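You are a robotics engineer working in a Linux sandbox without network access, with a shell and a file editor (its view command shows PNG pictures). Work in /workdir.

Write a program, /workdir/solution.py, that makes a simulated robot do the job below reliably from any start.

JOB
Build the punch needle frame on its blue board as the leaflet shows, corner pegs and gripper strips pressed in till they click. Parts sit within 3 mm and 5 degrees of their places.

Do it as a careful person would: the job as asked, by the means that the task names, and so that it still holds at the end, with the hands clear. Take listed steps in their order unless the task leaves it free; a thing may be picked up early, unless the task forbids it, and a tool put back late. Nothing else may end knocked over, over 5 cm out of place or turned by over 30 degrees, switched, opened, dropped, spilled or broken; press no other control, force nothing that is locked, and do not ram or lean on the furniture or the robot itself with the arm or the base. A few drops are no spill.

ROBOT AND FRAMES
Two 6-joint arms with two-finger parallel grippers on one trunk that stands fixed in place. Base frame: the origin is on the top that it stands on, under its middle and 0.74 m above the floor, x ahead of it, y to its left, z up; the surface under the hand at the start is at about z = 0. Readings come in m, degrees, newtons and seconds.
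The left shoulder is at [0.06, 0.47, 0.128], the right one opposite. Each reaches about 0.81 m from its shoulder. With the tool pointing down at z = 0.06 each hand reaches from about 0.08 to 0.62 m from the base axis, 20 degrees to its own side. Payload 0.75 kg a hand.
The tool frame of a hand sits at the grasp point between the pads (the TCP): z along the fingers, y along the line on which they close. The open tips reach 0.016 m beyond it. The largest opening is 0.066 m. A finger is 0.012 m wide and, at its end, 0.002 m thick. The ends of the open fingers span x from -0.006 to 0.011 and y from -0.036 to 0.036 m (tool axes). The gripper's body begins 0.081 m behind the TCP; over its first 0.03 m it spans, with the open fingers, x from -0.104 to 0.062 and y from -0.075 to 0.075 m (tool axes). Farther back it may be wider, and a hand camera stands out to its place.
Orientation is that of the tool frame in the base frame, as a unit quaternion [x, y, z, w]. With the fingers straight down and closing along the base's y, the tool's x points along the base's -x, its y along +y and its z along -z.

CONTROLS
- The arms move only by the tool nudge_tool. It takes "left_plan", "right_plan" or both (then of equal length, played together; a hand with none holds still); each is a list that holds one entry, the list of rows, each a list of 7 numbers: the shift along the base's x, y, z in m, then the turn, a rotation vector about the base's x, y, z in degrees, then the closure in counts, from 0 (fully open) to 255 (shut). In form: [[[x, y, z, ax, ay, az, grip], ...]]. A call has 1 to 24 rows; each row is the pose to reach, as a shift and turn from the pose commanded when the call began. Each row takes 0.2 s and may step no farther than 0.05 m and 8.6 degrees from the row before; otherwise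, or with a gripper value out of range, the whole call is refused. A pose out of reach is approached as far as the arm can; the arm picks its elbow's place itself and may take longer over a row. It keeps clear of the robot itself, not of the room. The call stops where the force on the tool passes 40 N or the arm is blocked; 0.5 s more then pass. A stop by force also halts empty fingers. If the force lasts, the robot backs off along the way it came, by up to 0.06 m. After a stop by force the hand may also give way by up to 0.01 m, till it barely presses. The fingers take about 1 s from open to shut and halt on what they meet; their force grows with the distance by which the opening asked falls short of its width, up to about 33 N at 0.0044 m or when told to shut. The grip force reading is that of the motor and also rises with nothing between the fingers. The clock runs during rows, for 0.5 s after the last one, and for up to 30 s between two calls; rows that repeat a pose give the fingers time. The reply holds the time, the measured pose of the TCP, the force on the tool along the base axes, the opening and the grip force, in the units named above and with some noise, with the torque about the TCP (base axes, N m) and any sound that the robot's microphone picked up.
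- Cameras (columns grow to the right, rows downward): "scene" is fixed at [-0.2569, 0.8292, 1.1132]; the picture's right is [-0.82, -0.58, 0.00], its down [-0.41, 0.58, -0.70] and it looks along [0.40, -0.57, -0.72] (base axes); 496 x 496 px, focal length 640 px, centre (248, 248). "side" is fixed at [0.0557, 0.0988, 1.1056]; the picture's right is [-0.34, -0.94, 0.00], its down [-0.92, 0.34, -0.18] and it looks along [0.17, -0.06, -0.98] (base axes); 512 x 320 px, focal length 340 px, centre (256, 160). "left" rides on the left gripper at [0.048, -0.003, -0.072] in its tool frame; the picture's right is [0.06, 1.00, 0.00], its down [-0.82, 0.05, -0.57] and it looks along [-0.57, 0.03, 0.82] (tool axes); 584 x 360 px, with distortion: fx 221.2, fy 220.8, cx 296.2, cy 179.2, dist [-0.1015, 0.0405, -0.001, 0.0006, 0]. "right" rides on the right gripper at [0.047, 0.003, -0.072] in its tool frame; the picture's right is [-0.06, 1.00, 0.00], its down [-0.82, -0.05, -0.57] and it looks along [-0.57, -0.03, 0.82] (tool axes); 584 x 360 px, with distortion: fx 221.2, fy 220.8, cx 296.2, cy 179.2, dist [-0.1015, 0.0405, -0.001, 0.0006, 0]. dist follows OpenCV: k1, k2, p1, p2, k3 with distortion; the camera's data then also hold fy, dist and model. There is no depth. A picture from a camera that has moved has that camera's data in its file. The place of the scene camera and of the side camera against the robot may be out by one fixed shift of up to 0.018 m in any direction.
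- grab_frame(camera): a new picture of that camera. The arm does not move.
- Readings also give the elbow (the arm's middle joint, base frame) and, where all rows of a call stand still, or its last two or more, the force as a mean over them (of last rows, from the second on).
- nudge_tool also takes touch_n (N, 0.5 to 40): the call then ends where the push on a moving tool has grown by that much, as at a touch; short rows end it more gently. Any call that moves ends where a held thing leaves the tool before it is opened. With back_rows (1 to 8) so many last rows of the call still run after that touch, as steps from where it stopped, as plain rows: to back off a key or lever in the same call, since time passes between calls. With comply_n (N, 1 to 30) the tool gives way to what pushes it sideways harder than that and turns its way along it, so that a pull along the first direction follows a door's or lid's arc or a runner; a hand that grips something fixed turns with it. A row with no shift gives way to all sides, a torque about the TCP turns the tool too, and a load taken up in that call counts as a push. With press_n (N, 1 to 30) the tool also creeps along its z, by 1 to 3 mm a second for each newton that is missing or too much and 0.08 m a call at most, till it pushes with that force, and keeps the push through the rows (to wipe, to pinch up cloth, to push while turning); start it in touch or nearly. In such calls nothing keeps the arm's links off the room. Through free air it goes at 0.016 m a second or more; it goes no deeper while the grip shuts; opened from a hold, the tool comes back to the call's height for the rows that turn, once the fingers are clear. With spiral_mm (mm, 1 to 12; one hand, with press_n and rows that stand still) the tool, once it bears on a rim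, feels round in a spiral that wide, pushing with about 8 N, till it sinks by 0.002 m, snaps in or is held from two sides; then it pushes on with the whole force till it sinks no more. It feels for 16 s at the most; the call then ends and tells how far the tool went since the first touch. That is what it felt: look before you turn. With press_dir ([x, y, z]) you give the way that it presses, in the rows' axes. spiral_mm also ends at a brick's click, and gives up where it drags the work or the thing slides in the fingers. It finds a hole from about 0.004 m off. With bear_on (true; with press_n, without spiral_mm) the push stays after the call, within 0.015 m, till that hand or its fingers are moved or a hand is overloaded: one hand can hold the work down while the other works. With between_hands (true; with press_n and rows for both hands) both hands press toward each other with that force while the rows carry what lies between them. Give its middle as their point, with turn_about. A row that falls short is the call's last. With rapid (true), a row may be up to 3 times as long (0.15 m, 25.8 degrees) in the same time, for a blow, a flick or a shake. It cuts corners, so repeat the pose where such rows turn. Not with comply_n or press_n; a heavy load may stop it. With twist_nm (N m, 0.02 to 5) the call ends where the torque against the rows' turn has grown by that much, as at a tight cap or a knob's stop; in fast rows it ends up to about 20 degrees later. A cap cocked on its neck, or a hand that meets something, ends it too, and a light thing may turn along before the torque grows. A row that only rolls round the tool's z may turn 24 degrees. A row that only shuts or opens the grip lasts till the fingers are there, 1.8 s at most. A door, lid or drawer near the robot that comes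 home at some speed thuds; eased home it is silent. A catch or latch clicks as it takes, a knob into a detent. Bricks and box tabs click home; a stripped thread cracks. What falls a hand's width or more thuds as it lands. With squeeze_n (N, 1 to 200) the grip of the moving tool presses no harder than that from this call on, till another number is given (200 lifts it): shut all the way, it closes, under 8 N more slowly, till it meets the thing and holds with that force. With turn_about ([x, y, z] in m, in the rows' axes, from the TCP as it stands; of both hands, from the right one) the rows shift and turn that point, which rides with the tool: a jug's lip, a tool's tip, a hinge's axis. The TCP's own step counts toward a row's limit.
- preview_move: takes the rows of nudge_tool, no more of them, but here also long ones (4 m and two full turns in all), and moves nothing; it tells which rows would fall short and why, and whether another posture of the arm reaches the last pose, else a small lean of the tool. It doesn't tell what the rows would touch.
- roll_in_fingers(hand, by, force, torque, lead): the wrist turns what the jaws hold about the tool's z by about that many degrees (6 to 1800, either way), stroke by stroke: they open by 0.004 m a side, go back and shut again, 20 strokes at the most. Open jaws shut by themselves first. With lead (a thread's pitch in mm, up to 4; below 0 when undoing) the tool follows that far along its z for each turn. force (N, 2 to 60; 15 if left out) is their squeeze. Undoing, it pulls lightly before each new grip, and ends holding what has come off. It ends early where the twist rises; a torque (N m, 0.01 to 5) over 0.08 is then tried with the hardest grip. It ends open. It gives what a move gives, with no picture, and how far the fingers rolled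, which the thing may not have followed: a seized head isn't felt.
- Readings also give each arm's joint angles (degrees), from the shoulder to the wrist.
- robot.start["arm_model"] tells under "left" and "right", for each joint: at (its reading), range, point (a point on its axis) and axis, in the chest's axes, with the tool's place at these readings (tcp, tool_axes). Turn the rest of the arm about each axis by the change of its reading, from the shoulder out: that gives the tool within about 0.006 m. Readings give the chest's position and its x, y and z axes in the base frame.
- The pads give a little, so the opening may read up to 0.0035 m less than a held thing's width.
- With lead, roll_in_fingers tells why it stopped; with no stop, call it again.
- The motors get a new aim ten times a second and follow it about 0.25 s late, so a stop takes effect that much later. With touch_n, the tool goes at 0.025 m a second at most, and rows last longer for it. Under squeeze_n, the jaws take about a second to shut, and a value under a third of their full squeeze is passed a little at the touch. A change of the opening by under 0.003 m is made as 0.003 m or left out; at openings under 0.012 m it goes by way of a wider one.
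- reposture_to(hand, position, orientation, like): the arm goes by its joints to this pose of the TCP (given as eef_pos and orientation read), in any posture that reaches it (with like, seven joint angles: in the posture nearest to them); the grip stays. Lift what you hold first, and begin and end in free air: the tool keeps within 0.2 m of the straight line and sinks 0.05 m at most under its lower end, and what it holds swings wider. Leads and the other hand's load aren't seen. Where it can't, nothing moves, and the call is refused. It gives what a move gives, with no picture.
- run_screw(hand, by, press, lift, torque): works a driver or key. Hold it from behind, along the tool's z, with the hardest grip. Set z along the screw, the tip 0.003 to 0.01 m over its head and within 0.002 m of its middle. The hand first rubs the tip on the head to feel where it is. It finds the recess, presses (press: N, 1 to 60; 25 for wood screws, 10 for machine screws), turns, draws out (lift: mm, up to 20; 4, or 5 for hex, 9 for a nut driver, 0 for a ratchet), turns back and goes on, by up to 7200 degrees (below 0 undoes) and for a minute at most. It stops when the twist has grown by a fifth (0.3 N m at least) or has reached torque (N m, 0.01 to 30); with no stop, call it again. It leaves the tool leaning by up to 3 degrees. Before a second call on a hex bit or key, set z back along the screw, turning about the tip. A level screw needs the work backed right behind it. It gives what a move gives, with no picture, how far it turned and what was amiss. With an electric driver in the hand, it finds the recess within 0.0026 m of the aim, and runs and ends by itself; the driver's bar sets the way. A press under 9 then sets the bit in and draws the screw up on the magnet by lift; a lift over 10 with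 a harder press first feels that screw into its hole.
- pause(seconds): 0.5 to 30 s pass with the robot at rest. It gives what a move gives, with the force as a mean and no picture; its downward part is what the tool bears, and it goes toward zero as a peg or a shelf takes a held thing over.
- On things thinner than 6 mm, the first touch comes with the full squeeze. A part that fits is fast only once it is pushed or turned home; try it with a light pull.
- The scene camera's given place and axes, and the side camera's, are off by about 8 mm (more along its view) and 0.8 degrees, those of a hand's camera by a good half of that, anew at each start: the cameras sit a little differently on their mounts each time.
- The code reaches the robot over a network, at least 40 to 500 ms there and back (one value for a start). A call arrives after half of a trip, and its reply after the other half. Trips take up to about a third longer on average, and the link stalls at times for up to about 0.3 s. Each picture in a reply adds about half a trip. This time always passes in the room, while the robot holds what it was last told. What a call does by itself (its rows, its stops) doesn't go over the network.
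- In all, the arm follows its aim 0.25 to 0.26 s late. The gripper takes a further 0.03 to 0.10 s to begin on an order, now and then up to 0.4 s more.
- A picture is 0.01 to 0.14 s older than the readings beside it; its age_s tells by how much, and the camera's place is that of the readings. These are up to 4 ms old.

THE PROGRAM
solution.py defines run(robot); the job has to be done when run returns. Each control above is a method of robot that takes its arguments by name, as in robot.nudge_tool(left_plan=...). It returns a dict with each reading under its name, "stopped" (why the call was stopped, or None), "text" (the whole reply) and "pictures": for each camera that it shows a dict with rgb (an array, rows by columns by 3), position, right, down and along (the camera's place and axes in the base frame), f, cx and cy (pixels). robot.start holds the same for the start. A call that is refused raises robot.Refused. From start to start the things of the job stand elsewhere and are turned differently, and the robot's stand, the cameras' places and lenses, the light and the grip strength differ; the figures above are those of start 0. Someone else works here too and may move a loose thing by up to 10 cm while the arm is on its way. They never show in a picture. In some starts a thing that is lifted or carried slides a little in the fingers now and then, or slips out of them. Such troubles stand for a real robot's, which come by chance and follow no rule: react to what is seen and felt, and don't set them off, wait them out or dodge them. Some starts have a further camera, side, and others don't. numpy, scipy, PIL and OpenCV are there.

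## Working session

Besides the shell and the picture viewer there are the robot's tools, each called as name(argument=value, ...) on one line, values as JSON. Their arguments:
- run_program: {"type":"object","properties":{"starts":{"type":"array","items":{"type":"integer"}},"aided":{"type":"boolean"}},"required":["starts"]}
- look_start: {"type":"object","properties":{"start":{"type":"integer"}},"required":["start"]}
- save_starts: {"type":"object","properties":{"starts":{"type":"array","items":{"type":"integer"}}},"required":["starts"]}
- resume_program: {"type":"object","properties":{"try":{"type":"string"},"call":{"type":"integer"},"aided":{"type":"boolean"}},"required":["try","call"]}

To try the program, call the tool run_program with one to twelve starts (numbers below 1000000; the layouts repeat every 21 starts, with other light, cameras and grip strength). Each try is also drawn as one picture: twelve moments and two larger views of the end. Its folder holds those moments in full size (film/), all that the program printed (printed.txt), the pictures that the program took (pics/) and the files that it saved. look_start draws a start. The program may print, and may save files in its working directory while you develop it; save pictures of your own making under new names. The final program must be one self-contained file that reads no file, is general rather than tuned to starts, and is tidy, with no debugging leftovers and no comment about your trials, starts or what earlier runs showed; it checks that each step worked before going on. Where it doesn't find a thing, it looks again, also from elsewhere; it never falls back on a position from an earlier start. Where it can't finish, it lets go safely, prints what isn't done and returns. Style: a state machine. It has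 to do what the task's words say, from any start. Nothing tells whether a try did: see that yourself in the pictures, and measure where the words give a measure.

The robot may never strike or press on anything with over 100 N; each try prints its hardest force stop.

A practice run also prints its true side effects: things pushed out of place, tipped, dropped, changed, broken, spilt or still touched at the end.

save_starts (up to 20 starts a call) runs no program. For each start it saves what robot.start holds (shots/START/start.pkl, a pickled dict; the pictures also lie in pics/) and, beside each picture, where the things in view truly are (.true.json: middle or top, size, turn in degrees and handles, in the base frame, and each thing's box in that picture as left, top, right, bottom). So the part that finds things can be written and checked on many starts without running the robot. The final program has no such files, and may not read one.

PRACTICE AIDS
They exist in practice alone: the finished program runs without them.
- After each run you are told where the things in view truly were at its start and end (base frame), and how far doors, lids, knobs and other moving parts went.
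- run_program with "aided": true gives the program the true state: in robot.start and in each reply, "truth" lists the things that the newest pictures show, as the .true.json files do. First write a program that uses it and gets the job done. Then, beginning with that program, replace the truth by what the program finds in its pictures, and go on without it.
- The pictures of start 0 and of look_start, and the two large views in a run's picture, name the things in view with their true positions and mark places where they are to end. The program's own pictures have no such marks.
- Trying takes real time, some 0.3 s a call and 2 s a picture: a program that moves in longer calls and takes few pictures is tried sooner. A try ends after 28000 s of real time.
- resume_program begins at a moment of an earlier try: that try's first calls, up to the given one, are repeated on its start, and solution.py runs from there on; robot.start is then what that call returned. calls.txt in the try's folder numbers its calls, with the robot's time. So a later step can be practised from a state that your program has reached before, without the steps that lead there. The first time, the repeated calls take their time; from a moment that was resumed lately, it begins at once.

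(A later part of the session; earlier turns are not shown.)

run_program(starts=[182,183,185,186,187,188,189,190,191,192,193,194], aided=true)

```text
start 182: the program ran to its end; ended at 1450 s after 996 calls; force stops 0; side effects: none; picture: runs/047_start182/film.png
truly, at the start (base frame, m): long frame bar middle [0.217, 0.427, 0.02], turned 81.0 degrees; short frame bar middle [0.307, 0.385, 0.02], turned -90.0 degrees; short frame bar middle [0.451, 0.431, 0.02], turned -141.0 degrees; long gripper strip middle [0.12, -0.203, 0.012], turned 150.0 degrees; long gripper strip middle [0.248, -0.151, 0.015], turned 123.0 degrees; short gripper strip middle [0.333, -0.14, 0.015], turned -90.0 degrees; short gripper strip middle [0.376, -0.194, 0.015], turned 81.0 degrees; corner peg middle [0.129, -0.314, 0.009], turned -162.0 degrees; corner peg middle [0.134, -0.122, 0.009], turned -68.0 degrees; corner peg middle [0.4, -0.314, 0.017], turned 22.0 degrees; corner peg middle [0.297, -0.318, 0.017], turned -89.0 degrees; long frame bar middle [0.343, 0.083, 0.02], turned -87.0 degrees; frame kit board middle [0.317, 0.105, 0.016], turned -90.0 degrees; frame leaflet middle [0.599, 0.093, 0.133], turned -92.0 degrees; cream napkin middle [0.327, -0.442, 0.022], its own corners [[0.408, -0.372, 0.001], [0.369, -0.493, 0.001], [0.342, -0.557, 0.001], [0.297, -0.387, 0.045]], 24% lying open
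truly, at the end (base frame, m): long frame bar middle [0.377, 0.134, 0.02], turned -90.0 degrees; short frame bar middle [0.296, 0.234, 0.02], turned 0.0 degrees; short frame bar middle [0.298, 0.034, 0.02], turned 0.0 degrees; long gripper strip middle [0.217, 0.134, 0.035], turned 90.0 degrees; long gripper strip middle [0.377, 0.134, 0.035], turned -90.0 degrees; short gripper strip middle [0.296, 0.234, 0.035], turned 0.0 degrees; short gripper strip middle [0.298, 0.034, 0.035], turned -180.0 degrees; corner peg middle [0.377, 0.034, 0.029], turned -32.0 degrees; corner peg middle [0.217, 0.034, 0.029], turned -150.0 degrees; corner peg middle [0.216, 0.234, 0.029], turned -179.0 degrees; corner peg middle [0.376, 0.234, 0.029], turned 34.0 degrees; long frame bar middle [0.217, 0.134, 0.02], turned 90.0 degrees; cream napkin middle [0.327, -0.442, 0.022], its own corners [[0.408, -0.372, 0.001], [0.369, -0.493, 0.001], [0.342, -0.557, 0.001], [0.297, -0.387, 0.045]], 24% lying open; yellow t-shirt middle [0.286, 0.68, 0.032], its own corners (two of the hem, then the upper outer ends) [[0.29, 0.601, 0.001], [0.282, 0.673, 0.001], [0.384, 0.729, 0.001], [0.209, 0.625, 0.001]], the middle of its top edge [0.308, 0.764, 0.005], 20% lying open; frame kit board middle [0.317, 0.105, 0.016], turned -90.0 degrees
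The frame is built.

start 183: the program ran to its end; ended at 1592 s after 1042 calls; force stops 0; side effects: none; picture: runs/047_start183/film.png
truly, at the start (base frame, m): long frame bar middle [0.225, 0.328, 0.02], turned -87.0 degrees; short frame bar middle [0.307, 0.385, 0.02], turned -90.0 degrees; short frame bar middle [0.413, 0.396, 0.02], turned -103.0 degrees; long gripper strip middle [0.158, -0.125, 0.014], turned -15.0 degrees; long gripper strip middle [0.275, -0.14, 0.015], turned -90.0 degrees; short gripper strip middle [0.301, -0.005, 0.015], turned 153.0 degrees; short gripper strip middle [0.459, -0.18, 0.015], turned -84.0 degrees; corner peg middle [0.121, -0.22, 0.009], turned 131.0 degrees; corner peg middle [0.258, -0.352, 0.009], turned 111.0 degrees; corner peg middle [0.389, -0.225, 0.017], turned 176.0 degrees; corner peg middle [0.337, -0.233, 0.017], turned 77.0 degrees; long frame bar middle [0.327, 0.105, 0.02], turned -14.0 degrees; frame kit board middle [0.317, 0.105, 0.016], turned -90.0 degrees; frame leaflet middle [0.587, 0.037, 0.133], turned -90.0 degrees; cream napkin middle [0.327, -0.442, 0.022], its own corners [[0.408, -0.372, 0.001], [0.369, -0.493, 0.001], [0.342, -0.557, 0.001], [0.296, -0.387, 0.046]], 24% lying open
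truly, at the end (base frame, m): long frame bar middle [0.217, 0.134, 0.02], turned 90.0 degrees; short frame bar middle [0.297, 0.233, 0.02], turned 0.0 degrees; short frame bar middle [0.296, 0.034, 0.02], turned 0.0 degrees; long gripper strip middle [0.377, 0.133, 0.035], turned 90.0 degrees; long gripper strip middle [0.217, 0.134, 0.035], turned -90.0 degrees; short gripper strip middle [0.296, 0.034, 0.035], turned 0.0 degrees; short gripper strip middle [0.297, 0.233, 0.035], turned 180.0 degrees; corner peg middle [0.217, 0.034, 0.029], turned -122.0 degrees; corner peg middle [0.376, 0.033, 0.029], turned 116.0 degrees; corner peg middle [0.377, 0.233, 0.029], turned 30.0 degrees; corner peg middle [0.218, 0.234, 0.029], turned 179.0 degrees; long frame bar middle [0.377, 0.133, 0.02], turned -90.0 degrees; cream napkin middle [0.327, -0.442, 0.022], its own corners [[0.408, -0.372, 0.001], [0.369, -0.493, 0.001], [0.342, -0.557, 0.001], [0.297, -0.387, 0.046]], 24% lying open; yellow t-shirt middle [0.286, 0.68, 0.032], its own corners (two of the hem, then the upper outer ends) [[0.29, 0.601, 0.001], [0.282, 0.673, 0.001], [0.384, 0.729, 0.001], [0.209, 0.625, 0.001]], the middle of its top edge [0.308, 0.764, 0.005], 20% lying open; frame kit board middle [0.317, 0.105, 0.016], turned -90.0 degrees
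The frame is built.

start 185: the program ran to its end; ended at 1545 s after 931 calls; force stops 0; side effects: none; picture: runs/047_start185/film.png
truly, at the start (base frame, m): long frame bar middle [0.232, 0.395, 0.02], turned -90.0 degrees; short frame bar middle [0.286, 0.308, 0.02], turned 91.0 degrees; short frame bar middle [0.408, 0.456, 0.02], turned 75.0 degrees; long gripper strip middle [0.122, -0.152, 0.012], turned 5.0 degrees; long gripper strip middle [0.279, -0.128, 0.015], turned -90.0 degrees; short gripper strip middle [0.186, 0.007, 0.015], turned 110.0 degrees; short gripper strip middle [0.391, -0.14, 0.015], turned -90.0 degrees; corner peg middle [0.15, -0.282, 0.009], turned -127.0 degrees; corner peg middle [0.151, -0.313, 0.009], turned 127.0 degrees; corner peg middle [0.431, -0.235, 0.017], turned 20.0 degrees; corner peg middle [0.437, -0.184, 0.017], turned -97.0 degrees; long frame bar middle [0.419, 0.112, 0.02], turned -78.0 degrees; frame kit board middle [0.317, 0.105, 0.016], turned -90.0 degrees; frame leaflet middle [0.622, 0.112, 0.133], turned -91.0 degrees; cream napkin middle [0.327, -0.442, 0.022], its own corners [[0.408, -0.372, 0.001], [0.369, -0.493, 0.001], [0.342, -0.557, 0.001], [0.297, -0.387, 0.045]], 24% lying open
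truly, at the end (base frame, m): long frame bar middle [0.216, 0.191, 0.02], turned -91.0 degrees; short frame bar middle [0.299, 0.29, 0.02], turned 179.0 degrees; short frame bar middle [0.294, 0.09, 0.02], turned 179.0 degrees; long gripper strip middle [0.216, 0.191, 0.035], turned 89.0 degrees; long gripper strip middle [0.376, 0.189, 0.035], turned 89.0 degrees; short gripper strip middle [0.299, 0.29, 0.035], turned 179.0 degrees; short gripper strip middle [0.294, 0.09, 0.035], turned 179.0 degrees; corner peg middle [0.214, 0.091, 0.029], turned -150.0 degrees; corner peg middle [0.379, 0.289, 0.029], turned 57.0 degrees; corner peg middle [0.219, 0.291, 0.029], turned 90.0 degrees; corner peg middle [0.374, 0.089, 0.029], turned -59.0 degrees; long frame bar middle [0.376, 0.189, 0.02], turned -91.0 degrees; cream napkin middle [0.327, -0.442, 0.022], its own corners [[0.408, -0.372, 0.001], [0.369, -0.493, 0.001], [0.342, -0.557, 0.001], [0.297, -0.387, 0.045]], 24% lying open; yellow t-shirt middle [0.286, 0.68, 0.032], its own corners (two of the hem, then the upper outer ends) [[0.29, 0.601, 0.001], [0.282, 0.673, 0.001], [0.384, 0.729, 0.001], [0.209, 0.625, 0.001]], the middle of its top edge [0.308, 0.764, 0.005], 20% lying open; frame kit board middle [0.317, 0.105, 0.016], turned -90.0 degrees
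The frame is built.

start 186: the program ran to its end; ended at 1665 s after 1098 calls; force stops 0; side effects: none; picture: runs/047_start186/film.png
truly, at the start (base frame, m): long frame bar middle [0.232, 0.395, 0.02], turned -90.0 degrees; short frame bar middle [0.307, 0.385, 0.02], turned -90.0 degrees; short frame bar middle [0.435, 0.443, 0.02], turned 121.0 degrees; long gripper strip middle [0.217, -0.14, 0.015], turned -90.0 degrees; long gripper strip middle [0.275, -0.14, 0.015], turned -90.0 degrees; short gripper strip middle [0.333, -0.14, 0.015], turned -90.0 degrees; short gripper strip middle [0.412, -0.172, 0.015], turned -160.0 degrees; corner peg middle [0.18, -0.301, 0.017], turned 125.0 degrees; corner peg middle [0.181, -0.149, 0.017], turned 60.0 degrees; corner peg middle [0.329, -0.223, 0.017], turned 62.0 degrees; corner peg middle [0.439, -0.255, 0.017], turned 106.0 degrees; long frame bar middle [0.338, 0.056, 0.02], turned 33.0 degrees; frame kit board middle [0.317, 0.105, 0.016], turned -90.0 degrees; frame leaflet middle [0.593, 0.053, 0.133], turned -88.0 degrees; cream napkin middle [0.327, -0.442, 0.022], its own corners [[0.408, -0.372, 0.001], [0.369, -0.493, 0.001], [0.342, -0.557, 0.001], [0.297, -0.387, 0.045]], 24% lying open
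truly, at the end (base frame, m): long frame bar middle [0.215, 0.136, 0.02], turned 90.0 degrees; short frame bar middle [0.296, 0.237, 0.02], turned 0.0 degrees; short frame bar middle [0.295, 0.036, 0.02], turned -180.0 degrees; long gripper strip middle [0.375, 0.137, 0.035], turned 90.0 degrees; long gripper strip middle [0.215, 0.136, 0.035], turned 90.0 degrees; short gripper strip middle [0.295, 0.036, 0.035], turned -180.0 degrees; short gripper strip middle [0.296, 0.237, 0.035], turned 0.0 degrees; corner peg middle [0.375, 0.237, 0.03], turned 30.0 degrees; corner peg middle [0.215, 0.236, 0.029], turned 178.0 degrees; corner peg middle [0.375, 0.037, 0.029], turned -63.0 degrees; corner peg middle [0.215, 0.036, 0.029], turned -148.0 degrees; long frame bar middle [0.375, 0.137, 0.02], turned 90.0 degrees; cream napkin middle [0.327, -0.442, 0.022], its own corners [[0.408, -0.372, 0.001], [0.369, -0.493, 0.001], [0.342, -0.557, 0.001], [0.297, -0.387, 0.045]], 24% lying open; yellow t-shirt middle [0.286, 0.68, 0.032], its own corners (two of the hem, then the upper outer ends) [[0.29, 0.601, 0.001], [0.282, 0.673, 0.001], [0.384, 0.729, 0.001], [0.209, 0.625, 0.001]], the middle of its top edge [0.308, 0.764, 0.005], 20% lying open; frame kit board middle [0.317, 0.105, 0.016], turned -90.0 degrees
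The frame is built.

start 187: the program ran to its end; ended at 1487 s after 1040 calls; force stops 0; side effects: none; picture: runs/047_start187/film.png
truly, at the start (base frame, m): long frame bar middle [0.231, 0.332, 0.02], turned -93.0 degrees; short frame bar middle [0.307, 0.285, 0.02], turned -90.0 degrees; short frame bar middle [0.424, 0.358, 0.02], turned -49.0 degrees; long gripper strip middle [0.16, -0.303, 0.014], turned 15.0 degrees; long gripper strip middle [0.275, -0.26, 0.015], turned -90.0 degrees; short gripper strip middle [0.162, -0.152, 0.013], turned -55.0 degrees; short gripper strip middle [0.464, -0.276, 0.015], turned -59.0 degrees; corner peg middle [0.154, -0.364, 0.007], turned -170.0 degrees; corner peg middle [0.273, -0.43, 0.017], turned 19.0 degrees; corner peg middle [0.384, -0.22, 0.017], turned 173.0 degrees; corner peg middle [0.447, -0.414, 0.017], turned 117.0 degrees; long frame bar middle [0.338, 0.033, 0.02], turned 19.0 degrees; frame kit board middle [0.317, 0.005, 0.016], turned -90.0 degrees; frame leaflet middle [0.598, 0.008, 0.133], turned -93.0 degrees; cream napkin middle [0.327, -0.542, 0.022], its own corners [[0.408, -0.472, 0.001], [0.369, -0.593, 0.001], [0.342, -0.657, 0.001], [0.297, -0.487, 0.045]], 24% lying open
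truly, at the end (base frame, m): long frame bar middle [0.216, 0.168, 0.02], turned -89.0 degrees; short frame bar middle [0.294, 0.27, 0.02], turned 1.0 degrees; short frame bar middle [0.298, 0.07, 0.02], turned 1.0 degrees; long gripper strip middle [0.216, 0.168, 0.035], turned -89.0 degrees; long gripper strip middle [0.376, 0.172, 0.035], turned 91.0 degrees; short gripper strip middle [0.294, 0.27, 0.035], turned 2.0 degrees; short gripper strip middle [0.298, 0.07, 0.035], turned 1.0 degrees; corner peg middle [0.214, 0.268, 0.029], turned 162.0 degrees; corner peg middle [0.218, 0.068, 0.029], turned -118.0 degrees; corner peg middle [0.374, 0.272, 0.029], turned 61.0 degrees; corner peg middle [0.378, 0.072, 0.029], turned -59.0 degrees; long frame bar middle [0.376, 0.172, 0.02], turned 91.0 degrees; cream napkin middle [0.327, -0.542, 0.022], its own corners [[0.408, -0.472, 0.001], [0.369, -0.593, 0.001], [0.342, -0.657, 0.001], [0.297, -0.487, 0.045]], 24% lying open; yellow t-shirt middle [0.286, 0.58, 0.032], its own corners (two of the hem, then the upper outer ends) [[0.29, 0.501, 0.001], [0.282, 0.573, 0.001], [0.384, 0.629, 0.001], [0.209, 0.525, 0.001]], the middle of its top edge [0.308, 0.664, 0.005], 20% lying open; frame kit board middle [0.317, 0.005, 0.016], turned -90.0 degrees
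The frame is built.

start 188: the program ran to its end; ended at 1533 s after 1043 calls; force stops 0; side effects: none; picture: runs/047_start188/film.png
truly, at the start (base frame, m): long frame bar middle [0.136, 0.231, 0.018], turned 30.0 degrees; short frame bar middle [0.307, 0.285, 0.02], turned -90.0 degrees; short frame bar middle [0.403, 0.359, 0.02], turned -84.0 degrees; long gripper strip middle [0.217, -0.24, 0.015], turned -90.0 degrees; long gripper strip middle [0.275, -0.24, 0.015], turned -90.0 degrees; short gripper strip middle [0.267, -0.104, 0.015], turned 135.0 degrees; short gripper strip middle [0.391, -0.24, 0.015], turned -90.0 degrees; corner peg middle [0.139, -0.297, 0.009], turned -77.0 degrees; corner peg middle [0.147, -0.25, 0.009], turned 28.0 degrees; corner peg middle [0.391, -0.45, 0.009], turned -102.0 degrees; corner peg middle [0.453, -0.288, 0.017], turned 170.0 degrees; long frame bar middle [0.387, 0.005, 0.02], turned -90.0 degrees; frame kit board middle [0.317, 0.005, 0.016], turned -90.0 degrees; frame leaflet middle [0.618, -0.044, 0.133], turned -85.0 degrees; cream napkin middle [0.327, -0.542, 0.022], its own corners [[0.408, -0.472, 0.001], [0.369, -0.593, 0.001], [0.342, -0.657, 0.001], [0.296, -0.487, 0.046]], 24% lying open
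truly, at the end (base frame, m): long frame bar middle [0.216, 0.173, 0.02], turned 90.0 degrees; short frame bar middle [0.296, 0.273, 0.02], turned 0.0 degrees; short frame bar middle [0.296, 0.072, 0.02], turned 0.0 degrees; long gripper strip middle [0.376, 0.172, 0.035], turned 90.0 degrees; long gripper strip middle [0.216, 0.173, 0.035], turned -90.0 degrees; short gripper strip middle [0.296, 0.273, 0.035], turned 180.0 degrees; short gripper strip middle [0.296, 0.072, 0.035], turned 180.0 degrees; corner peg middle [0.376, 0.072, 0.029], turned -31.0 degrees; corner peg middle [0.216, 0.073, 0.029], turned -119.0 degrees; corner peg middle [0.216, 0.273, 0.029], turned -150.0 degrees; corner peg middle [0.376, 0.272, 0.029], turned 29.0 degrees; long frame bar middle [0.376, 0.172, 0.02], turned -90.0 degrees; cream napkin middle [0.327, -0.542, 0.022], its own corners [[0.408, -0.471, 0.001], [0.369, -0.593, 0.001], [0.342, -0.657, 0.001], [0.297, -0.487, 0.046]], 24% lying open; yellow t-shirt middle [0.286, 0.58, 0.032], its own corners (two of the hem, then the upper outer ends) [[0.29, 0.501, 0.001], [0.282, 0.573, 0.001], [0.384, 0.629, 0.001], [0.209, 0.525, 0.001]], the middle of its top edge [0.308, 0.664, 0.005], 20% lying open; frame kit board middle [0.317, 0.005, 0.016], turned -90.0 degrees
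The frame is built.

start 189: the program ran to its end; ended at 1463 s after 1024 calls; force stops 0; side effects: none; picture: runs/047_start189/film.png
truly, at the start (base frame, m): long frame bar middle [0.199, 0.273, 0.02], turned 66.0 degrees; short frame bar middle [0.307, 0.335, 0.02], turned -90.0 degrees; short frame bar middle [0.424, 0.396, 0.02], turned -98.0 degrees; long gripper strip middle [0.226, -0.211, 0.015], turned 81.0 degrees; long gripper strip middle [0.275, -0.19, 0.015], turned -90.0 degrees; short gripper strip middle [0.333, -0.19, 0.015], turned -90.0 degrees; short gripper strip middle [0.442, -0.288, 0.015], turned 76.0 degrees; corner peg middle [0.156, -0.187, 0.009], turned 137.0 degrees; corner peg middle [0.275, -0.33, 0.028], turned -90.0 degrees; corner peg middle [0.302, -0.293, 0.017], turned 84.0 degrees; corner peg middle [0.347, -0.294, 0.017], turned 165.0 degrees; long frame bar middle [0.422, 0.059, 0.02], turned -78.0 degrees; frame kit board middle [0.317, 0.055, 0.016], turned -90.0 degrees; frame leaflet middle [0.592, 0.037, 0.133], turned -92.0 degrees; cream napkin middle [0.327, -0.492, 0.022], its own corners [[0.408, -0.422, 0.001], [0.369, -0.543, 0.001], [0.342, -0.607, 0.001], [0.297, -0.437, 0.045]], 24% lying open
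truly, at the end (base frame, m): long frame bar middle [0.218, 0.147, 0.02], turned -89.0 degrees; short frame bar middle [0.297, 0.248, 0.02], turned 1.0 degrees; short frame bar middle [0.299, 0.048, 0.02], turned 1.0 degrees; long gripper strip middle [0.377, 0.149, 0.035], turned -89.0 degrees; long gripper strip middle [0.218, 0.147, 0.035], turned -89.0 degrees; short gripper strip middle [0.299, 0.048, 0.035], turned -179.0 degrees; short gripper strip middle [0.297, 0.248, 0.035], turned -179.0 degrees; corner peg middle [0.216, 0.247, 0.029], turned -178.0 degrees; corner peg middle [0.219, 0.047, 0.029], turned 137.0 degrees; corner peg middle [0.376, 0.249, 0.029], turned 56.0 degrees; corner peg middle [0.379, 0.049, 0.029], turned -32.0 degrees; long frame bar middle [0.377, 0.149, 0.02], turned -89.0 degrees; cream napkin middle [0.327, -0.492, 0.022], its own corners [[0.408, -0.422, 0.001], [0.369, -0.543, 0.001], [0.342, -0.607, 0.001], [0.297, -0.437, 0.045]], 24% lying open; yellow t-shirt middle [0.286, 0.63, 0.032], its own corners (two of the hem, then the upper outer ends) [[0.29, 0.551, 0.001], [0.282, 0.623, 0.001], [0.384, 0.679, 0.001], [0.209, 0.575, 0.001]], the middle of its top edge [0.308, 0.714, 0.005], 20% lying open; frame kit board middle [0.317, 0.055, 0.016], turned -90.0 degrees
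The frame is built.

start 190: the program ran to its end; ended at 1547 s after 978 calls; force stops 0; side effects: none; picture: runs/047_start190/film.png
truly, at the start (base frame, m): long frame bar middle [0.232, 0.395, 0.02], turned -90.0 degrees; short frame bar middle [0.313, 0.392, 0.02], turned 85.0 degrees; short frame bar middle [0.382, 0.385, 0.02], turned -90.0 degrees; long gripper strip middle [0.217, -0.14, 0.015], turned -90.0 degrees; long gripper strip middle [0.275, -0.14, 0.015], turned -90.0 degrees; short gripper strip middle [0.15, -0.02, 0.007], turned -100.0 degrees; short gripper strip middle [0.391, -0.14, 0.015], turned -90.0 degrees; corner peg middle [0.181, -0.136, 0.017], turned 127.0 degrees; corner peg middle [0.165, -0.181, 0.011], turned 143.0 degrees; corner peg middle [0.45, -0.25, 0.017], turned 87.0 degrees; corner peg middle [0.416, -0.308, 0.017], turned 69.0 degrees; long frame bar middle [0.327, 0.031, 0.02], turned 178.0 degrees; frame kit board middle [0.317, 0.105, 0.016], turned -90.0 degrees; frame leaflet middle [0.61, 0.107, 0.133], turned -98.0 degrees; cream napkin middle [0.327, -0.442, 0.022], its own corners [[0.408, -0.372, 0.001], [0.369, -0.493, 0.001], [0.342, -0.557, 0.001], [0.297, -0.387, 0.045]], 24% lying open
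truly, at the end (base frame, m): long frame bar middle [0.218, 0.139, 0.02], turned -89.0 degrees; short frame bar middle [0.299, 0.039, 0.02], turned -179.0 degrees; short frame bar middle [0.297, 0.239, 0.02], turned 1.0 degrees; long gripper strip middle [0.218, 0.139, 0.035], turned -89.0 degrees; long gripper strip middle [0.378, 0.14, 0.035], turned -89.0 degrees; short gripper strip middle [0.299, 0.039, 0.035], turned -179.0 degrees; short gripper strip middle [0.297, 0.239, 0.035], turned -179.0 degrees; corner peg middle [0.377, 0.24, 0.029], turned 57.0 degrees; corner peg middle [0.217, 0.239, 0.029], turned 158.0 degrees; corner peg middle [0.219, 0.039, 0.029], turned -151.0 degrees; corner peg middle [0.379, 0.04, 0.029], turned -29.0 degrees; long frame bar middle [0.378, 0.14, 0.02], turned 91.0 degrees; cream napkin middle [0.327, -0.442, 0.022], its own corners [[0.408, -0.372, 0.001], [0.369, -0.493, 0.001], [0.342, -0.557, 0.001], [0.297, -0.387, 0.045]], 24% lying open; yellow t-shirt middle [0.286, 0.68, 0.032], its own corners (two of the hem, then the upper outer ends) [[0.29, 0.601, 0.001], [0.282, 0.673, 0.001], [0.384, 0.729, 0.001], [0.209, 0.625, 0.001]], the middle of its top edge [0.308, 0.764, 0.005], 20% lying open; frame kit board middle [0.318, 0.104, 0.016], turned -90.0 degrees
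The frame is built.

start 191: the program ran to its end; ended at 1481 s after 982 calls; force stops 0; side effects: none; picture: runs/047_start191/film.png
truly, at the start (base frame, m): long frame bar middle [0.232, 0.342, 0.02], turned 97.0 degrees; short frame bar middle [0.307, 0.385, 0.02], turned -90.0 degrees; short frame bar middle [0.415, 0.41, 0.02], turned 101.0 degrees; long gripper strip middle [0.162, -0.315, 0.014], turned 176.0 degrees; long gripper strip middle [0.176, -0.151, 0.015], turned -35.0 degrees; short gripper strip middle [0.333, -0.14, 0.015], turned -90.0 degrees; short gripper strip middle [0.456, -0.175, 0.015], turned -123.0 degrees; corner peg middle [0.199, -0.254, 0.017], turned -164.0 degrees; corner peg middle [0.137, -0.221, 0.009], turned 145.0 degrees; corner peg middle [0.381, -0.313, 0.017], turned 9.0 degrees; corner peg middle [0.31, -0.311, 0.017], turned 167.0 degrees; long frame bar middle [0.33, 0.082, 0.02], turned 76.0 degrees; frame kit board middle [0.317, 0.105, 0.016], turned -90.0 degrees; frame leaflet middle [0.605, 0.114, 0.133], turned -89.0 degrees; cream napkin middle [0.327, -0.442, 0.022], its own corners [[0.408, -0.372, 0.001], [0.369, -0.493, 0.001], [0.342, -0.557, 0.001], [0.297, -0.387, 0.045]], 24% lying open
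truly, at the end (base frame, m): long frame bar middle [0.216, 0.133, 0.02], turned 91.0 degrees; short frame bar middle [0.295, 0.235, 0.02], turned 1.0 degrees; short frame bar middle [0.298, 0.035, 0.02], turned -179.0 degrees; long gripper strip middle [0.376, 0.137, 0.035], turned 91.0 degrees; long gripper strip middle [0.216, 0.133, 0.035], turned 91.0 degrees; short gripper strip middle [0.298, 0.035, 0.035], turned -179.0 degrees; short gripper strip middle [0.295, 0.235, 0.035], turned -179.0 degrees; corner peg middle [0.214, 0.233, 0.029], turned 179.0 degrees; corner peg middle [0.374, 0.237, 0.029], turned 90.0 degrees; corner peg middle [0.218, 0.033, 0.029], turned -116.0 degrees; corner peg middle [0.378, 0.037, 0.029], turned -56.0 degrees; long frame bar middle [0.376, 0.137, 0.02], turned 91.0 degrees; cream napkin middle [0.327, -0.442, 0.022], its own corners [[0.408, -0.372, 0.001], [0.369, -0.493, 0.001], [0.342, -0.557, 0.001], [0.297, -0.387, 0.045]], 24% lying open; yellow t-shirt middle [0.286, 0.68, 0.032], its own corners (two of the hem, then the upper outer ends) [[0.29, 0.601, 0.001], [0.282, 0.673, 0.001], [0.384, 0.729, 0.001], [0.209, 0.625, 0.001]], the middle of its top edge [0.308, 0.764, 0.005], 20% lying open; frame kit board middle [0.317, 0.105, 0.016], turned -90.0 degrees
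The frame is built.

start 192: the program ran to its end; ended at 1516 s after 1047 calls; force stops 0; side effects: none; picture: runs/047_start192/film.png
truly, at the start (base frame, m): long frame bar middle [0.217, 0.239, 0.02], turned -91.0 degrees; short frame bar middle [0.307, 0.285, 0.02], turned -90.0 degrees; short frame bar middle [0.38, 0.312, 0.02], turned -78.0 degrees; long gripper strip middle [0.171, -0.265, 0.015], turned -10.0 degrees; long gripper strip middle [0.275, -0.24, 0.015], turned -90.0 degrees; short gripper strip middle [0.325, -0.3, 0.015], turned 96.0 degrees; short gripper strip middle [0.372, -0.24, 0.015], turned -89.0 degrees; corner peg middle [0.248, -0.345, 0.017], turned 143.0 degrees; corner peg middle [0.181, -0.343, 0.017], turned 93.0 degrees; corner peg middle [0.37, -0.34, 0.017], turned 142.0 degrees; corner peg middle [0.413, -0.333, 0.017], turned 71.0 degrees; long frame bar middle [0.361, 0.038, 0.02], turned -115.0 degrees; frame kit board middle [0.317, 0.005, 0.016], turned -90.0 degrees; cream napkin middle [0.327, -0.542, 0.022], its own corners [[0.408, -0.472, 0.001], [0.369, -0.593, 0.001], [0.342, -0.657, 0.001], [0.297, -0.487, 0.045]], 24% lying open; frame leaflet middle [0.603, -0.047, 0.133], turned -95.0 degrees
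truly, at the end (base frame, m): long frame bar middle [0.215, 0.175, 0.02], turned -91.0 degrees; short frame bar middle [0.296, 0.275, 0.02], turned 0.0 degrees; short frame bar middle [0.295, 0.075, 0.02], turned 0.0 degrees; long gripper strip middle [0.215, 0.175, 0.035], turned -91.0 degrees; long gripper strip middle [0.375, 0.175, 0.035], turned 89.0 degrees; short gripper strip middle [0.296, 0.275, 0.035], turned 0.0 degrees; short gripper strip middle [0.295, 0.075, 0.035], turned 180.0 degrees; corner peg middle [0.376, 0.275, 0.029], turned 60.0 degrees; corner peg middle [0.216, 0.275, 0.029], turned -71.0 degrees; corner peg middle [0.214, 0.075, 0.03], turned -145.0 degrees; corner peg middle [0.375, 0.075, 0.029], turned -29.0 degrees; long frame bar middle [0.375, 0.175, 0.02], turned -90.0 degrees; cream napkin middle [0.327, -0.542, 0.022], its own corners [[0.408, -0.472, 0.001], [0.369, -0.593, 0.001], [0.342, -0.657, 0.001], [0.297, -0.487, 0.045]], 24% lying open; yellow t-shirt middle [0.286, 0.58, 0.032], its own corners (two of the hem, then the upper outer ends) [[0.29, 0.501, 0.001], [0.282, 0.573, 0.001], [0.384, 0.629, 0.001], [0.209, 0.525, 0.001]], the middle of its top edge [0.308, 0.664, 0.005], 20% lying open; frame kit board middle [0.317, 0.005, 0.016], turned -90.0 degrees
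The frame is built.

start 193: the program ran to its end; ended at 1690 s after 1137 calls; force stops 0; side effects: none; picture: runs/047_start193/film.png
truly, at the start (base frame, m): long frame bar middle [0.232, 0.445, 0.02], turned -90.0 degrees; short frame bar middle [0.307, 0.435, 0.02], turned -90.0 degrees; short frame bar middle [0.437, 0.507, 0.02], turned 96.0 degrees; long gripper strip middle [0.015, -0.168, 0.007], turned -64.0 degrees; long gripper strip middle [0.275, -0.09, 0.015], turned -90.0 degrees; short gripper strip middle [0.279, 0.057, 0.015], turned 24.0 degrees; short gripper strip middle [0.43, -0.136, 0.015], turned 47.0 degrees; corner peg middle [0.144, -0.058, 0.009], turned 164.0 degrees; corner peg middle [0.224, -0.198, 0.017], turned 23.0 degrees; corner peg middle [0.41, -0.29, 0.009], turned -94.0 degrees; corner peg middle [0.333, -0.179, 0.017], turned 100.0 degrees; long frame bar middle [0.319, 0.205, 0.02], turned 149.0 degrees; frame kit board middle [0.317, 0.155, 0.016], turned -90.0 degrees; frame leaflet middle [0.593, 0.143, 0.133], turned -89.0 degrees; cream napkin middle [0.327, -0.392, 0.022], its own corners [[0.408, -0.322, 0.001], [0.369, -0.443, 0.001], [0.342, -0.507, 0.001], [0.296, -0.337, 0.046]], 24% lying open; yellow t-shirt middle [0.286, 0.73, 0.032], its own corners (two of the hem, then the upper outer ends) [[0.29, 0.651, 0.001], [0.282, 0.723, 0.001], [0.384, 0.779, 0.001], [0.209, 0.675, 0.001]], the middle of its top edge [0.308, 0.814, 0.005], 20% lying open
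truly, at the end (base frame, m): long frame bar middle [0.215, 0.176, 0.02], turned -90.0 degrees; short frame bar middle [0.294, 0.076, 0.02], turned 0.0 degrees; short frame bar middle [0.295, 0.276, 0.02], turned 180.0 degrees; long gripper strip middle [0.215, 0.176, 0.035], turned -90.0 degrees; long gripper strip middle [0.375, 0.176, 0.035], turned -90.0 degrees; short gripper strip middle [0.295, 0.276, 0.035], turned 180.0 degrees; short gripper strip middle [0.294, 0.076, 0.035], turned 0.0 degrees; corner peg middle [0.375, 0.276, 0.03], turned -149.0 degrees; corner peg middle [0.215, 0.276, 0.029], turned 62.0 degrees; corner peg middle [0.214, 0.076, 0.029], turned 153.0 degrees; corner peg middle [0.374, 0.076, 0.029], turned -60.0 degrees; long frame bar middle [0.375, 0.176, 0.02], turned 90.0 degrees; cream napkin middle [0.327, -0.392, 0.022], its own corners [[0.408, -0.322, 0.001], [0.369, -0.443, 0.001], [0.342, -0.507, 0.001], [0.297, -0.337, 0.046]], 24% lying open; yellow t-shirt middle [0.286, 0.73, 0.032], its own corners (two of the hem, then the upper outer ends) [[0.29, 0.651, 0.001], [0.282, 0.723, 0.001], [0.384, 0.779, 0.001], [0.209, 0.675, 0.001]], the middle of its top edge [0.308, 0.814, 0.005], 20% lying open; frame kit board middle [0.317, 0.155, 0.016], turned -90.0 degrees; frame leaflet middle [0.593, 0.143, 0.133], turned -89.0 degrees
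The frame is built.

start 194: the program ran to its end; ended at 1439 s after 1056 calls; force stops 0; side effects: none; picture: runs/047_start194/film.png
truly, at the start (base frame, m): long frame bar middle [0.125, 0.29, 0.018], turned -1.0 degrees; short frame bar middle [0.307, 0.335, 0.02], turned -90.0 degrees; short frame bar middle [0.382, 0.335, 0.02], turned -90.0 degrees; long gripper strip middle [0.165, -0.277, 0.014], turned -175.0 degrees; long gripper strip middle [0.275, -0.19, 0.015], turned -90.0 degrees; short gripper strip middle [0.281, -0.032, 0.015], turned -163.0 degrees; short gripper strip middle [0.434, -0.283, 0.015], turned 159.0 degrees; corner peg middle [0.154, -0.328, 0.009], turned -67.0 degrees; corner peg middle [0.213, -0.207, 0.017], turned 149.0 degrees; corner peg middle [0.332, -0.282, 0.017], turned -165.0 degrees; corner peg middle [0.38, -0.235, 0.017], turned -118.0 degrees; long frame bar middle [0.308, 0.125, 0.02], turned -165.0 degrees; frame kit board middle [0.317, 0.055, 0.016], turned -90.0 degrees; frame leaflet middle [0.605, 0.019, 0.133], turned -84.0 degrees; cream napkin middle [0.327, -0.492, 0.022], its own corners [[0.408, -0.422, 0.001], [0.369, -0.543, 0.001], [0.342, -0.607, 0.001], [0.297, -0.437, 0.045]], 24% lying open
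truly, at the end (base frame, m): long frame bar middle [0.213, 0.174, 0.02], turned 90.0 degrees; short frame bar middle [0.294, 0.273, 0.02], turned -1.0 degrees; short frame bar middle [0.293, 0.073, 0.02], turned -1.0 degrees; long gripper strip middle [0.213, 0.174, 0.035], turned 90.0 degrees; long gripper strip middle [0.373, 0.172, 0.035], turned -90.0 degrees; short gripper strip middle [0.294, 0.273, 0.035], turned 179.0 degrees; short gripper strip middle [0.293, 0.073, 0.035], turned 179.0 degrees; corner peg middle [0.373, 0.072, 0.029], turned -62.0 degrees; corner peg middle [0.214, 0.274, 0.029], turned 77.0 degrees; corner peg middle [0.374, 0.272, 0.029], turned 33.0 degrees; corner peg middle [0.213, 0.074, 0.029], turned -150.0 degrees; long frame bar middle [0.373, 0.172, 0.02], turned -90.0 degrees; cream napkin middle [0.327, -0.492, 0.022], its own corners [[0.408, -0.422, 0.001], [0.369, -0.543, 0.001], [0.342, -0.607, 0.001], [0.297, -0.437, 0.045]], 24% lying open; yellow t-shirt middle [0.286, 0.63, 0.032], its own corners (two of the hem, then the upper outer ends) [[0.29, 0.551, 0.001], [0.282, 0.623, 0.001], [0.384, 0.679, 0.001], [0.209, 0.575, 0.001]], the middle of its top edge [0.308, 0.714, 0.005], 20% lying open; frame kit board middle [0.317, 0.055, 0.016], turned -90.0 degrees
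The frame is built.
```

```bash
cd /workdir/dev; export OMP_NUM_THREADS=1; python3 s.py 047 | cut -c1-260; python3 t52.py 047 | cut -c1-200; grep -h "shear\|SQUARE" ../runs/047_*/notes.txt | head -60
```

```text
047_start182 L14 |52:2L F |106:1L F |155:3L F vv nudges3 |226:4L F vv nudges2 |291:10R H F v + |364:11R H F v + |441:12R H F v + |516:9R H F vv + |612:5R F v - presss8 + |690:6L S |719:6L F vv - presss9 + |811:7R F v - presss11 + |885:8L S |912:8L F v - presss
047_start183 L15 |52:2L F |105:1L F |159:4L F vv nudges2 |223:7L S |246:3L F vv nudges3 |311:9R H F v + |391:11R H F v + |469:10R H F v + |542:12R H F v + checkp5 |641:6R F v - presss8 + |714:5L F v - presss9 + |797:7L F v - presss11 + |866:8R S |895:8L F v - 
047_start185 L17 |52:2L F |111:1L F |167:3L F vv nudges3 |236:4L F vv nudges2 |307:9R H F v + |375:11R H F v + |453:12R H F v + |523:10R H F v + |611:5L F v - presss9 + |682:6R F v - presss8 + |764:7L F v - presss10 + |833:8R F v - presss11 + I END 931 cpu45
047_start186 L18 |52:1L F |109:2L F |154:3L F vv nudges3 |227:4L F vv nudges2 |294:9R H F v + |365:10R H F v + |439:11R H F v + |511:12R H F v + |600:5R F v - |650:5L F vvv X presss9 + |752:6R F v - |807:6L F v - presss8 + |887:7R F v - |933:7L F v - presss10 
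047_start187 L19 |52:1L F |91:2L F |146:3L F vv nudges3 |216:4L 
     <222 the short bar is not where it was> checkp4 |231:4L F vv nudges2 |298:12R H F v + |375:9R H F vvv + |489:11R H F v + |563:10R H F v + |653:5R F v - presss8 + |729:6R S |757:6L F v - presss9 + |843:7L F v + |895:8R F v - presss11 + I squaret=1406 I END
047_start188 L20 |52:1L F |108:3L S |135:2L F |187:3L F vv nudges3 |250:4L F vv nudges2 |316:10R H F vvvv + |437:9R H F v + |515:11R H F v + |597:12R H F v + |685:6R F v - presss8 + |757:5R S |787:5L F v - presss9 + |874:8L F v - presss10 + |946:7R F v - press
047_start189 L0 |52:1L F |112:2L F |169:3L F vv nudges3 |236:4L F vv nudges2 |306:10R H F v + |381:12R |395:12R F v + |441:11R H F vv + |526:9R H F v + |610:5R F vvv - presss8 + |708:6L S |738:6L F v - presss9 + |819:7R F v - presss11 + |899:8R S |922:8L F v -
047_start190 L1 |52:2L F |107:1L F |156:3L F vv nudges2 |222:4L F vv nudges3 |286:11R H F v + |354:9R H F v + |437:10R H F v + |512:12R S |547:12R H F v + |624:5L F v + |671:6L F v - presss9 + |759:7R H F v - presss11 + |859:8R S |891:8L F v - presss10 + I END
047_start191 L2 |52:1L F |100:2L F |144:3L F vv nudges2 |210:4L F vv nudges3 |281:9R H F v + |356:12R H F vv + |448:11R H F vv + |537:10R H F v + |627:5R F v - presss8 + |702:6R F v - presss9 + |791:8R F v - presss11 + |870:7R S |894:7L F v - presss10 + I END 
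047_start192 L3 |52:1L F |109:3L S |138:2L F |195:3L F vv nudges3 |260:4L F vv nudges2 |327:9R H F v + |410:10R H F v + |479:12R 
     <485 the peg is not where it was> checkp12 |498:11R H F v + |570:12R H F v + |655:5R F vv - presss8 + |737:6R S |767:6L F v - presss9 + |846:7R F vv - presss11 + |951:8R S |979:8L F v + I END 1047 cpu46
047_start193 L4 |52:2L 
     <69 the long bar slipped out of the left hand> searchp2 |78:2L F |130:8L S |158:1L 
     <162 the long bar is not where it was> checkp1 |171:1L 
     <185 the long bar slipped out of the left hand> searchp1 |195:1L F |249:3L F vv nudges2 |322:4L F vv nudges3 |397:10R H F v + |470:12R 
     <475 the peg is not where it was> checkp12 |485:12R H F v + |558:9R H F v - presss6 + |659:11R H F v + |745:6L F v - presss9 + |820:5R F v - presss8 + |905:8L F v + |960:7R F vvv X presss11 + I squaret=1607 I END 1137 cpu65
047_start194 L5 |52:2L S |80:1L F |127:3L S |150:2L F |208:3L F vv nudges3 |281:4L F vv nudges2 |351:11R H F v + |422:10R H F vvv - presss7 + |537:9R H F vv + |631:12R H F v + |711:6R F v - presss8 + |781:5L S |810:5L F v - presss9 + |888:7L S |918:7L F v + |9
047_start182 F1:1.3 F3:0.3 F2:-0.3 N2:0.4 F5:-0.4 F6:-1.1 F7:-1.9 F4:-2.9 F8:-0.9 F9:-0.6 P9:-0.2 P11:-0.8 P10:-1.2 end:-1.2 | true -1.2
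047_start183 F0:-1.3 N2:-0.1 F3:0.4 N3:-0.3 F5:0.1 F6:-0.7 F4:-1.9 F7:-2.3 F8:-2.7 F11:-2.1 F10:-1.3 end:0.5 | true -0.2
047_start185 F0:2.2 F3:-0.8 N3:-0.3 F2:-0.8 N2:-0.1 F5:0.5 F6:-0.0 F4:-1.1 F9:-1.6 P9:-1.2 F11:0.6 end:0.8 | true 2.0
047_start186 F0:0.8 F3:0.4 F2:-0.3 F5:0.1 F4:-0.3 F7:0.3 F8:0.7 F8:-0.4 F10:-0.8 F11:0.7 end:0.8 | true 1.4
047_start187 F0:0.5 N3:-0.0 F2:-1.0 N2:-0.2 F7:0.2 F6:0.8 F4:0.3 F8:2.3 F10:1.8 F11:1.3 end:1.4 | true 0.8
047_start188 F1:0.2 F3:-0.7 N3:-1.1 N2:0.2 F7:-1.0 F6:-1.3 F4:-2.7 F8:0.3 F9:1.4 F10:0.1 P11:-0.4 end:-0.4 | true -1.0
047_start189 F1:0.3 F2:-0.7 F6:2.2 F4:1.3 F9:-0.1 P9:0.3 F11:-0.6 end:-0.5 | true 0.0
047_start190 F0:-1.2 F2:-0.1 N2:0.4 F4:-1.1 F9:-0.6 F11:0.7 F10:-0.1 end:-0.1 | true -0.6
047_start191 F1:0.5 F2:-0.4 F3:0.6 F6:-0.6 F4:-1.7 F7:-2.3 F9:-1.1 F11:-0.0 end:0.3 | true 1.2
047_start192 F1:0.2 F3:-0.5 N3:-0.1 F2:-0.6 N2:0.1 F7:1.8 F4:-0.0 F8:1.4 P9:0.9 F11:0.2 F10:0.6 end:0.6 | true 1.0
047_start193 F0:0.7 F2:-0.4 F5:0.4 F6:1.4 P6:-0.3 F9:-2.0 P8:-1.5 F10:-2.0 end:0.4 | true 0.8
047_start194 F1:0.0 F3:-0.9 F7:1.1 F4:-1.2 P8:-0.7 F9:0.7 P9:0.3 F10:-0.5 P11:-0.0 end:-0.0 | true -1.2
993     shear 0.72
996     shear 0.72
993     shear 1.40
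993 SQUARE t=1512
1007     shear 1.39
1039     shear -0.70
1042     shear -0.70
927     shear -0.80
931     shear -0.80
1095     shear -0.59
1098     shear -0.59
987     shear -1.28
987 SQUARE t=1406
1005     shear -1.30
1036     shear -1.25
1040     shear -1.25
1039     shear 0.22
1043     shear 0.22
1021     shear 0.19
1024     shear 0.19
975     shear 0.12
978     shear 0.12
979     shear -0.31
982     shear -0.31
1043     shear -1.12
1047     shear -1.12
1084     shear 1.75
1084 SQUARE t=1607
1102     shear 1.73
1133     shear -0.21
1137     shear -0.21
1052     shear 0.77
1056     shear 0.77
```

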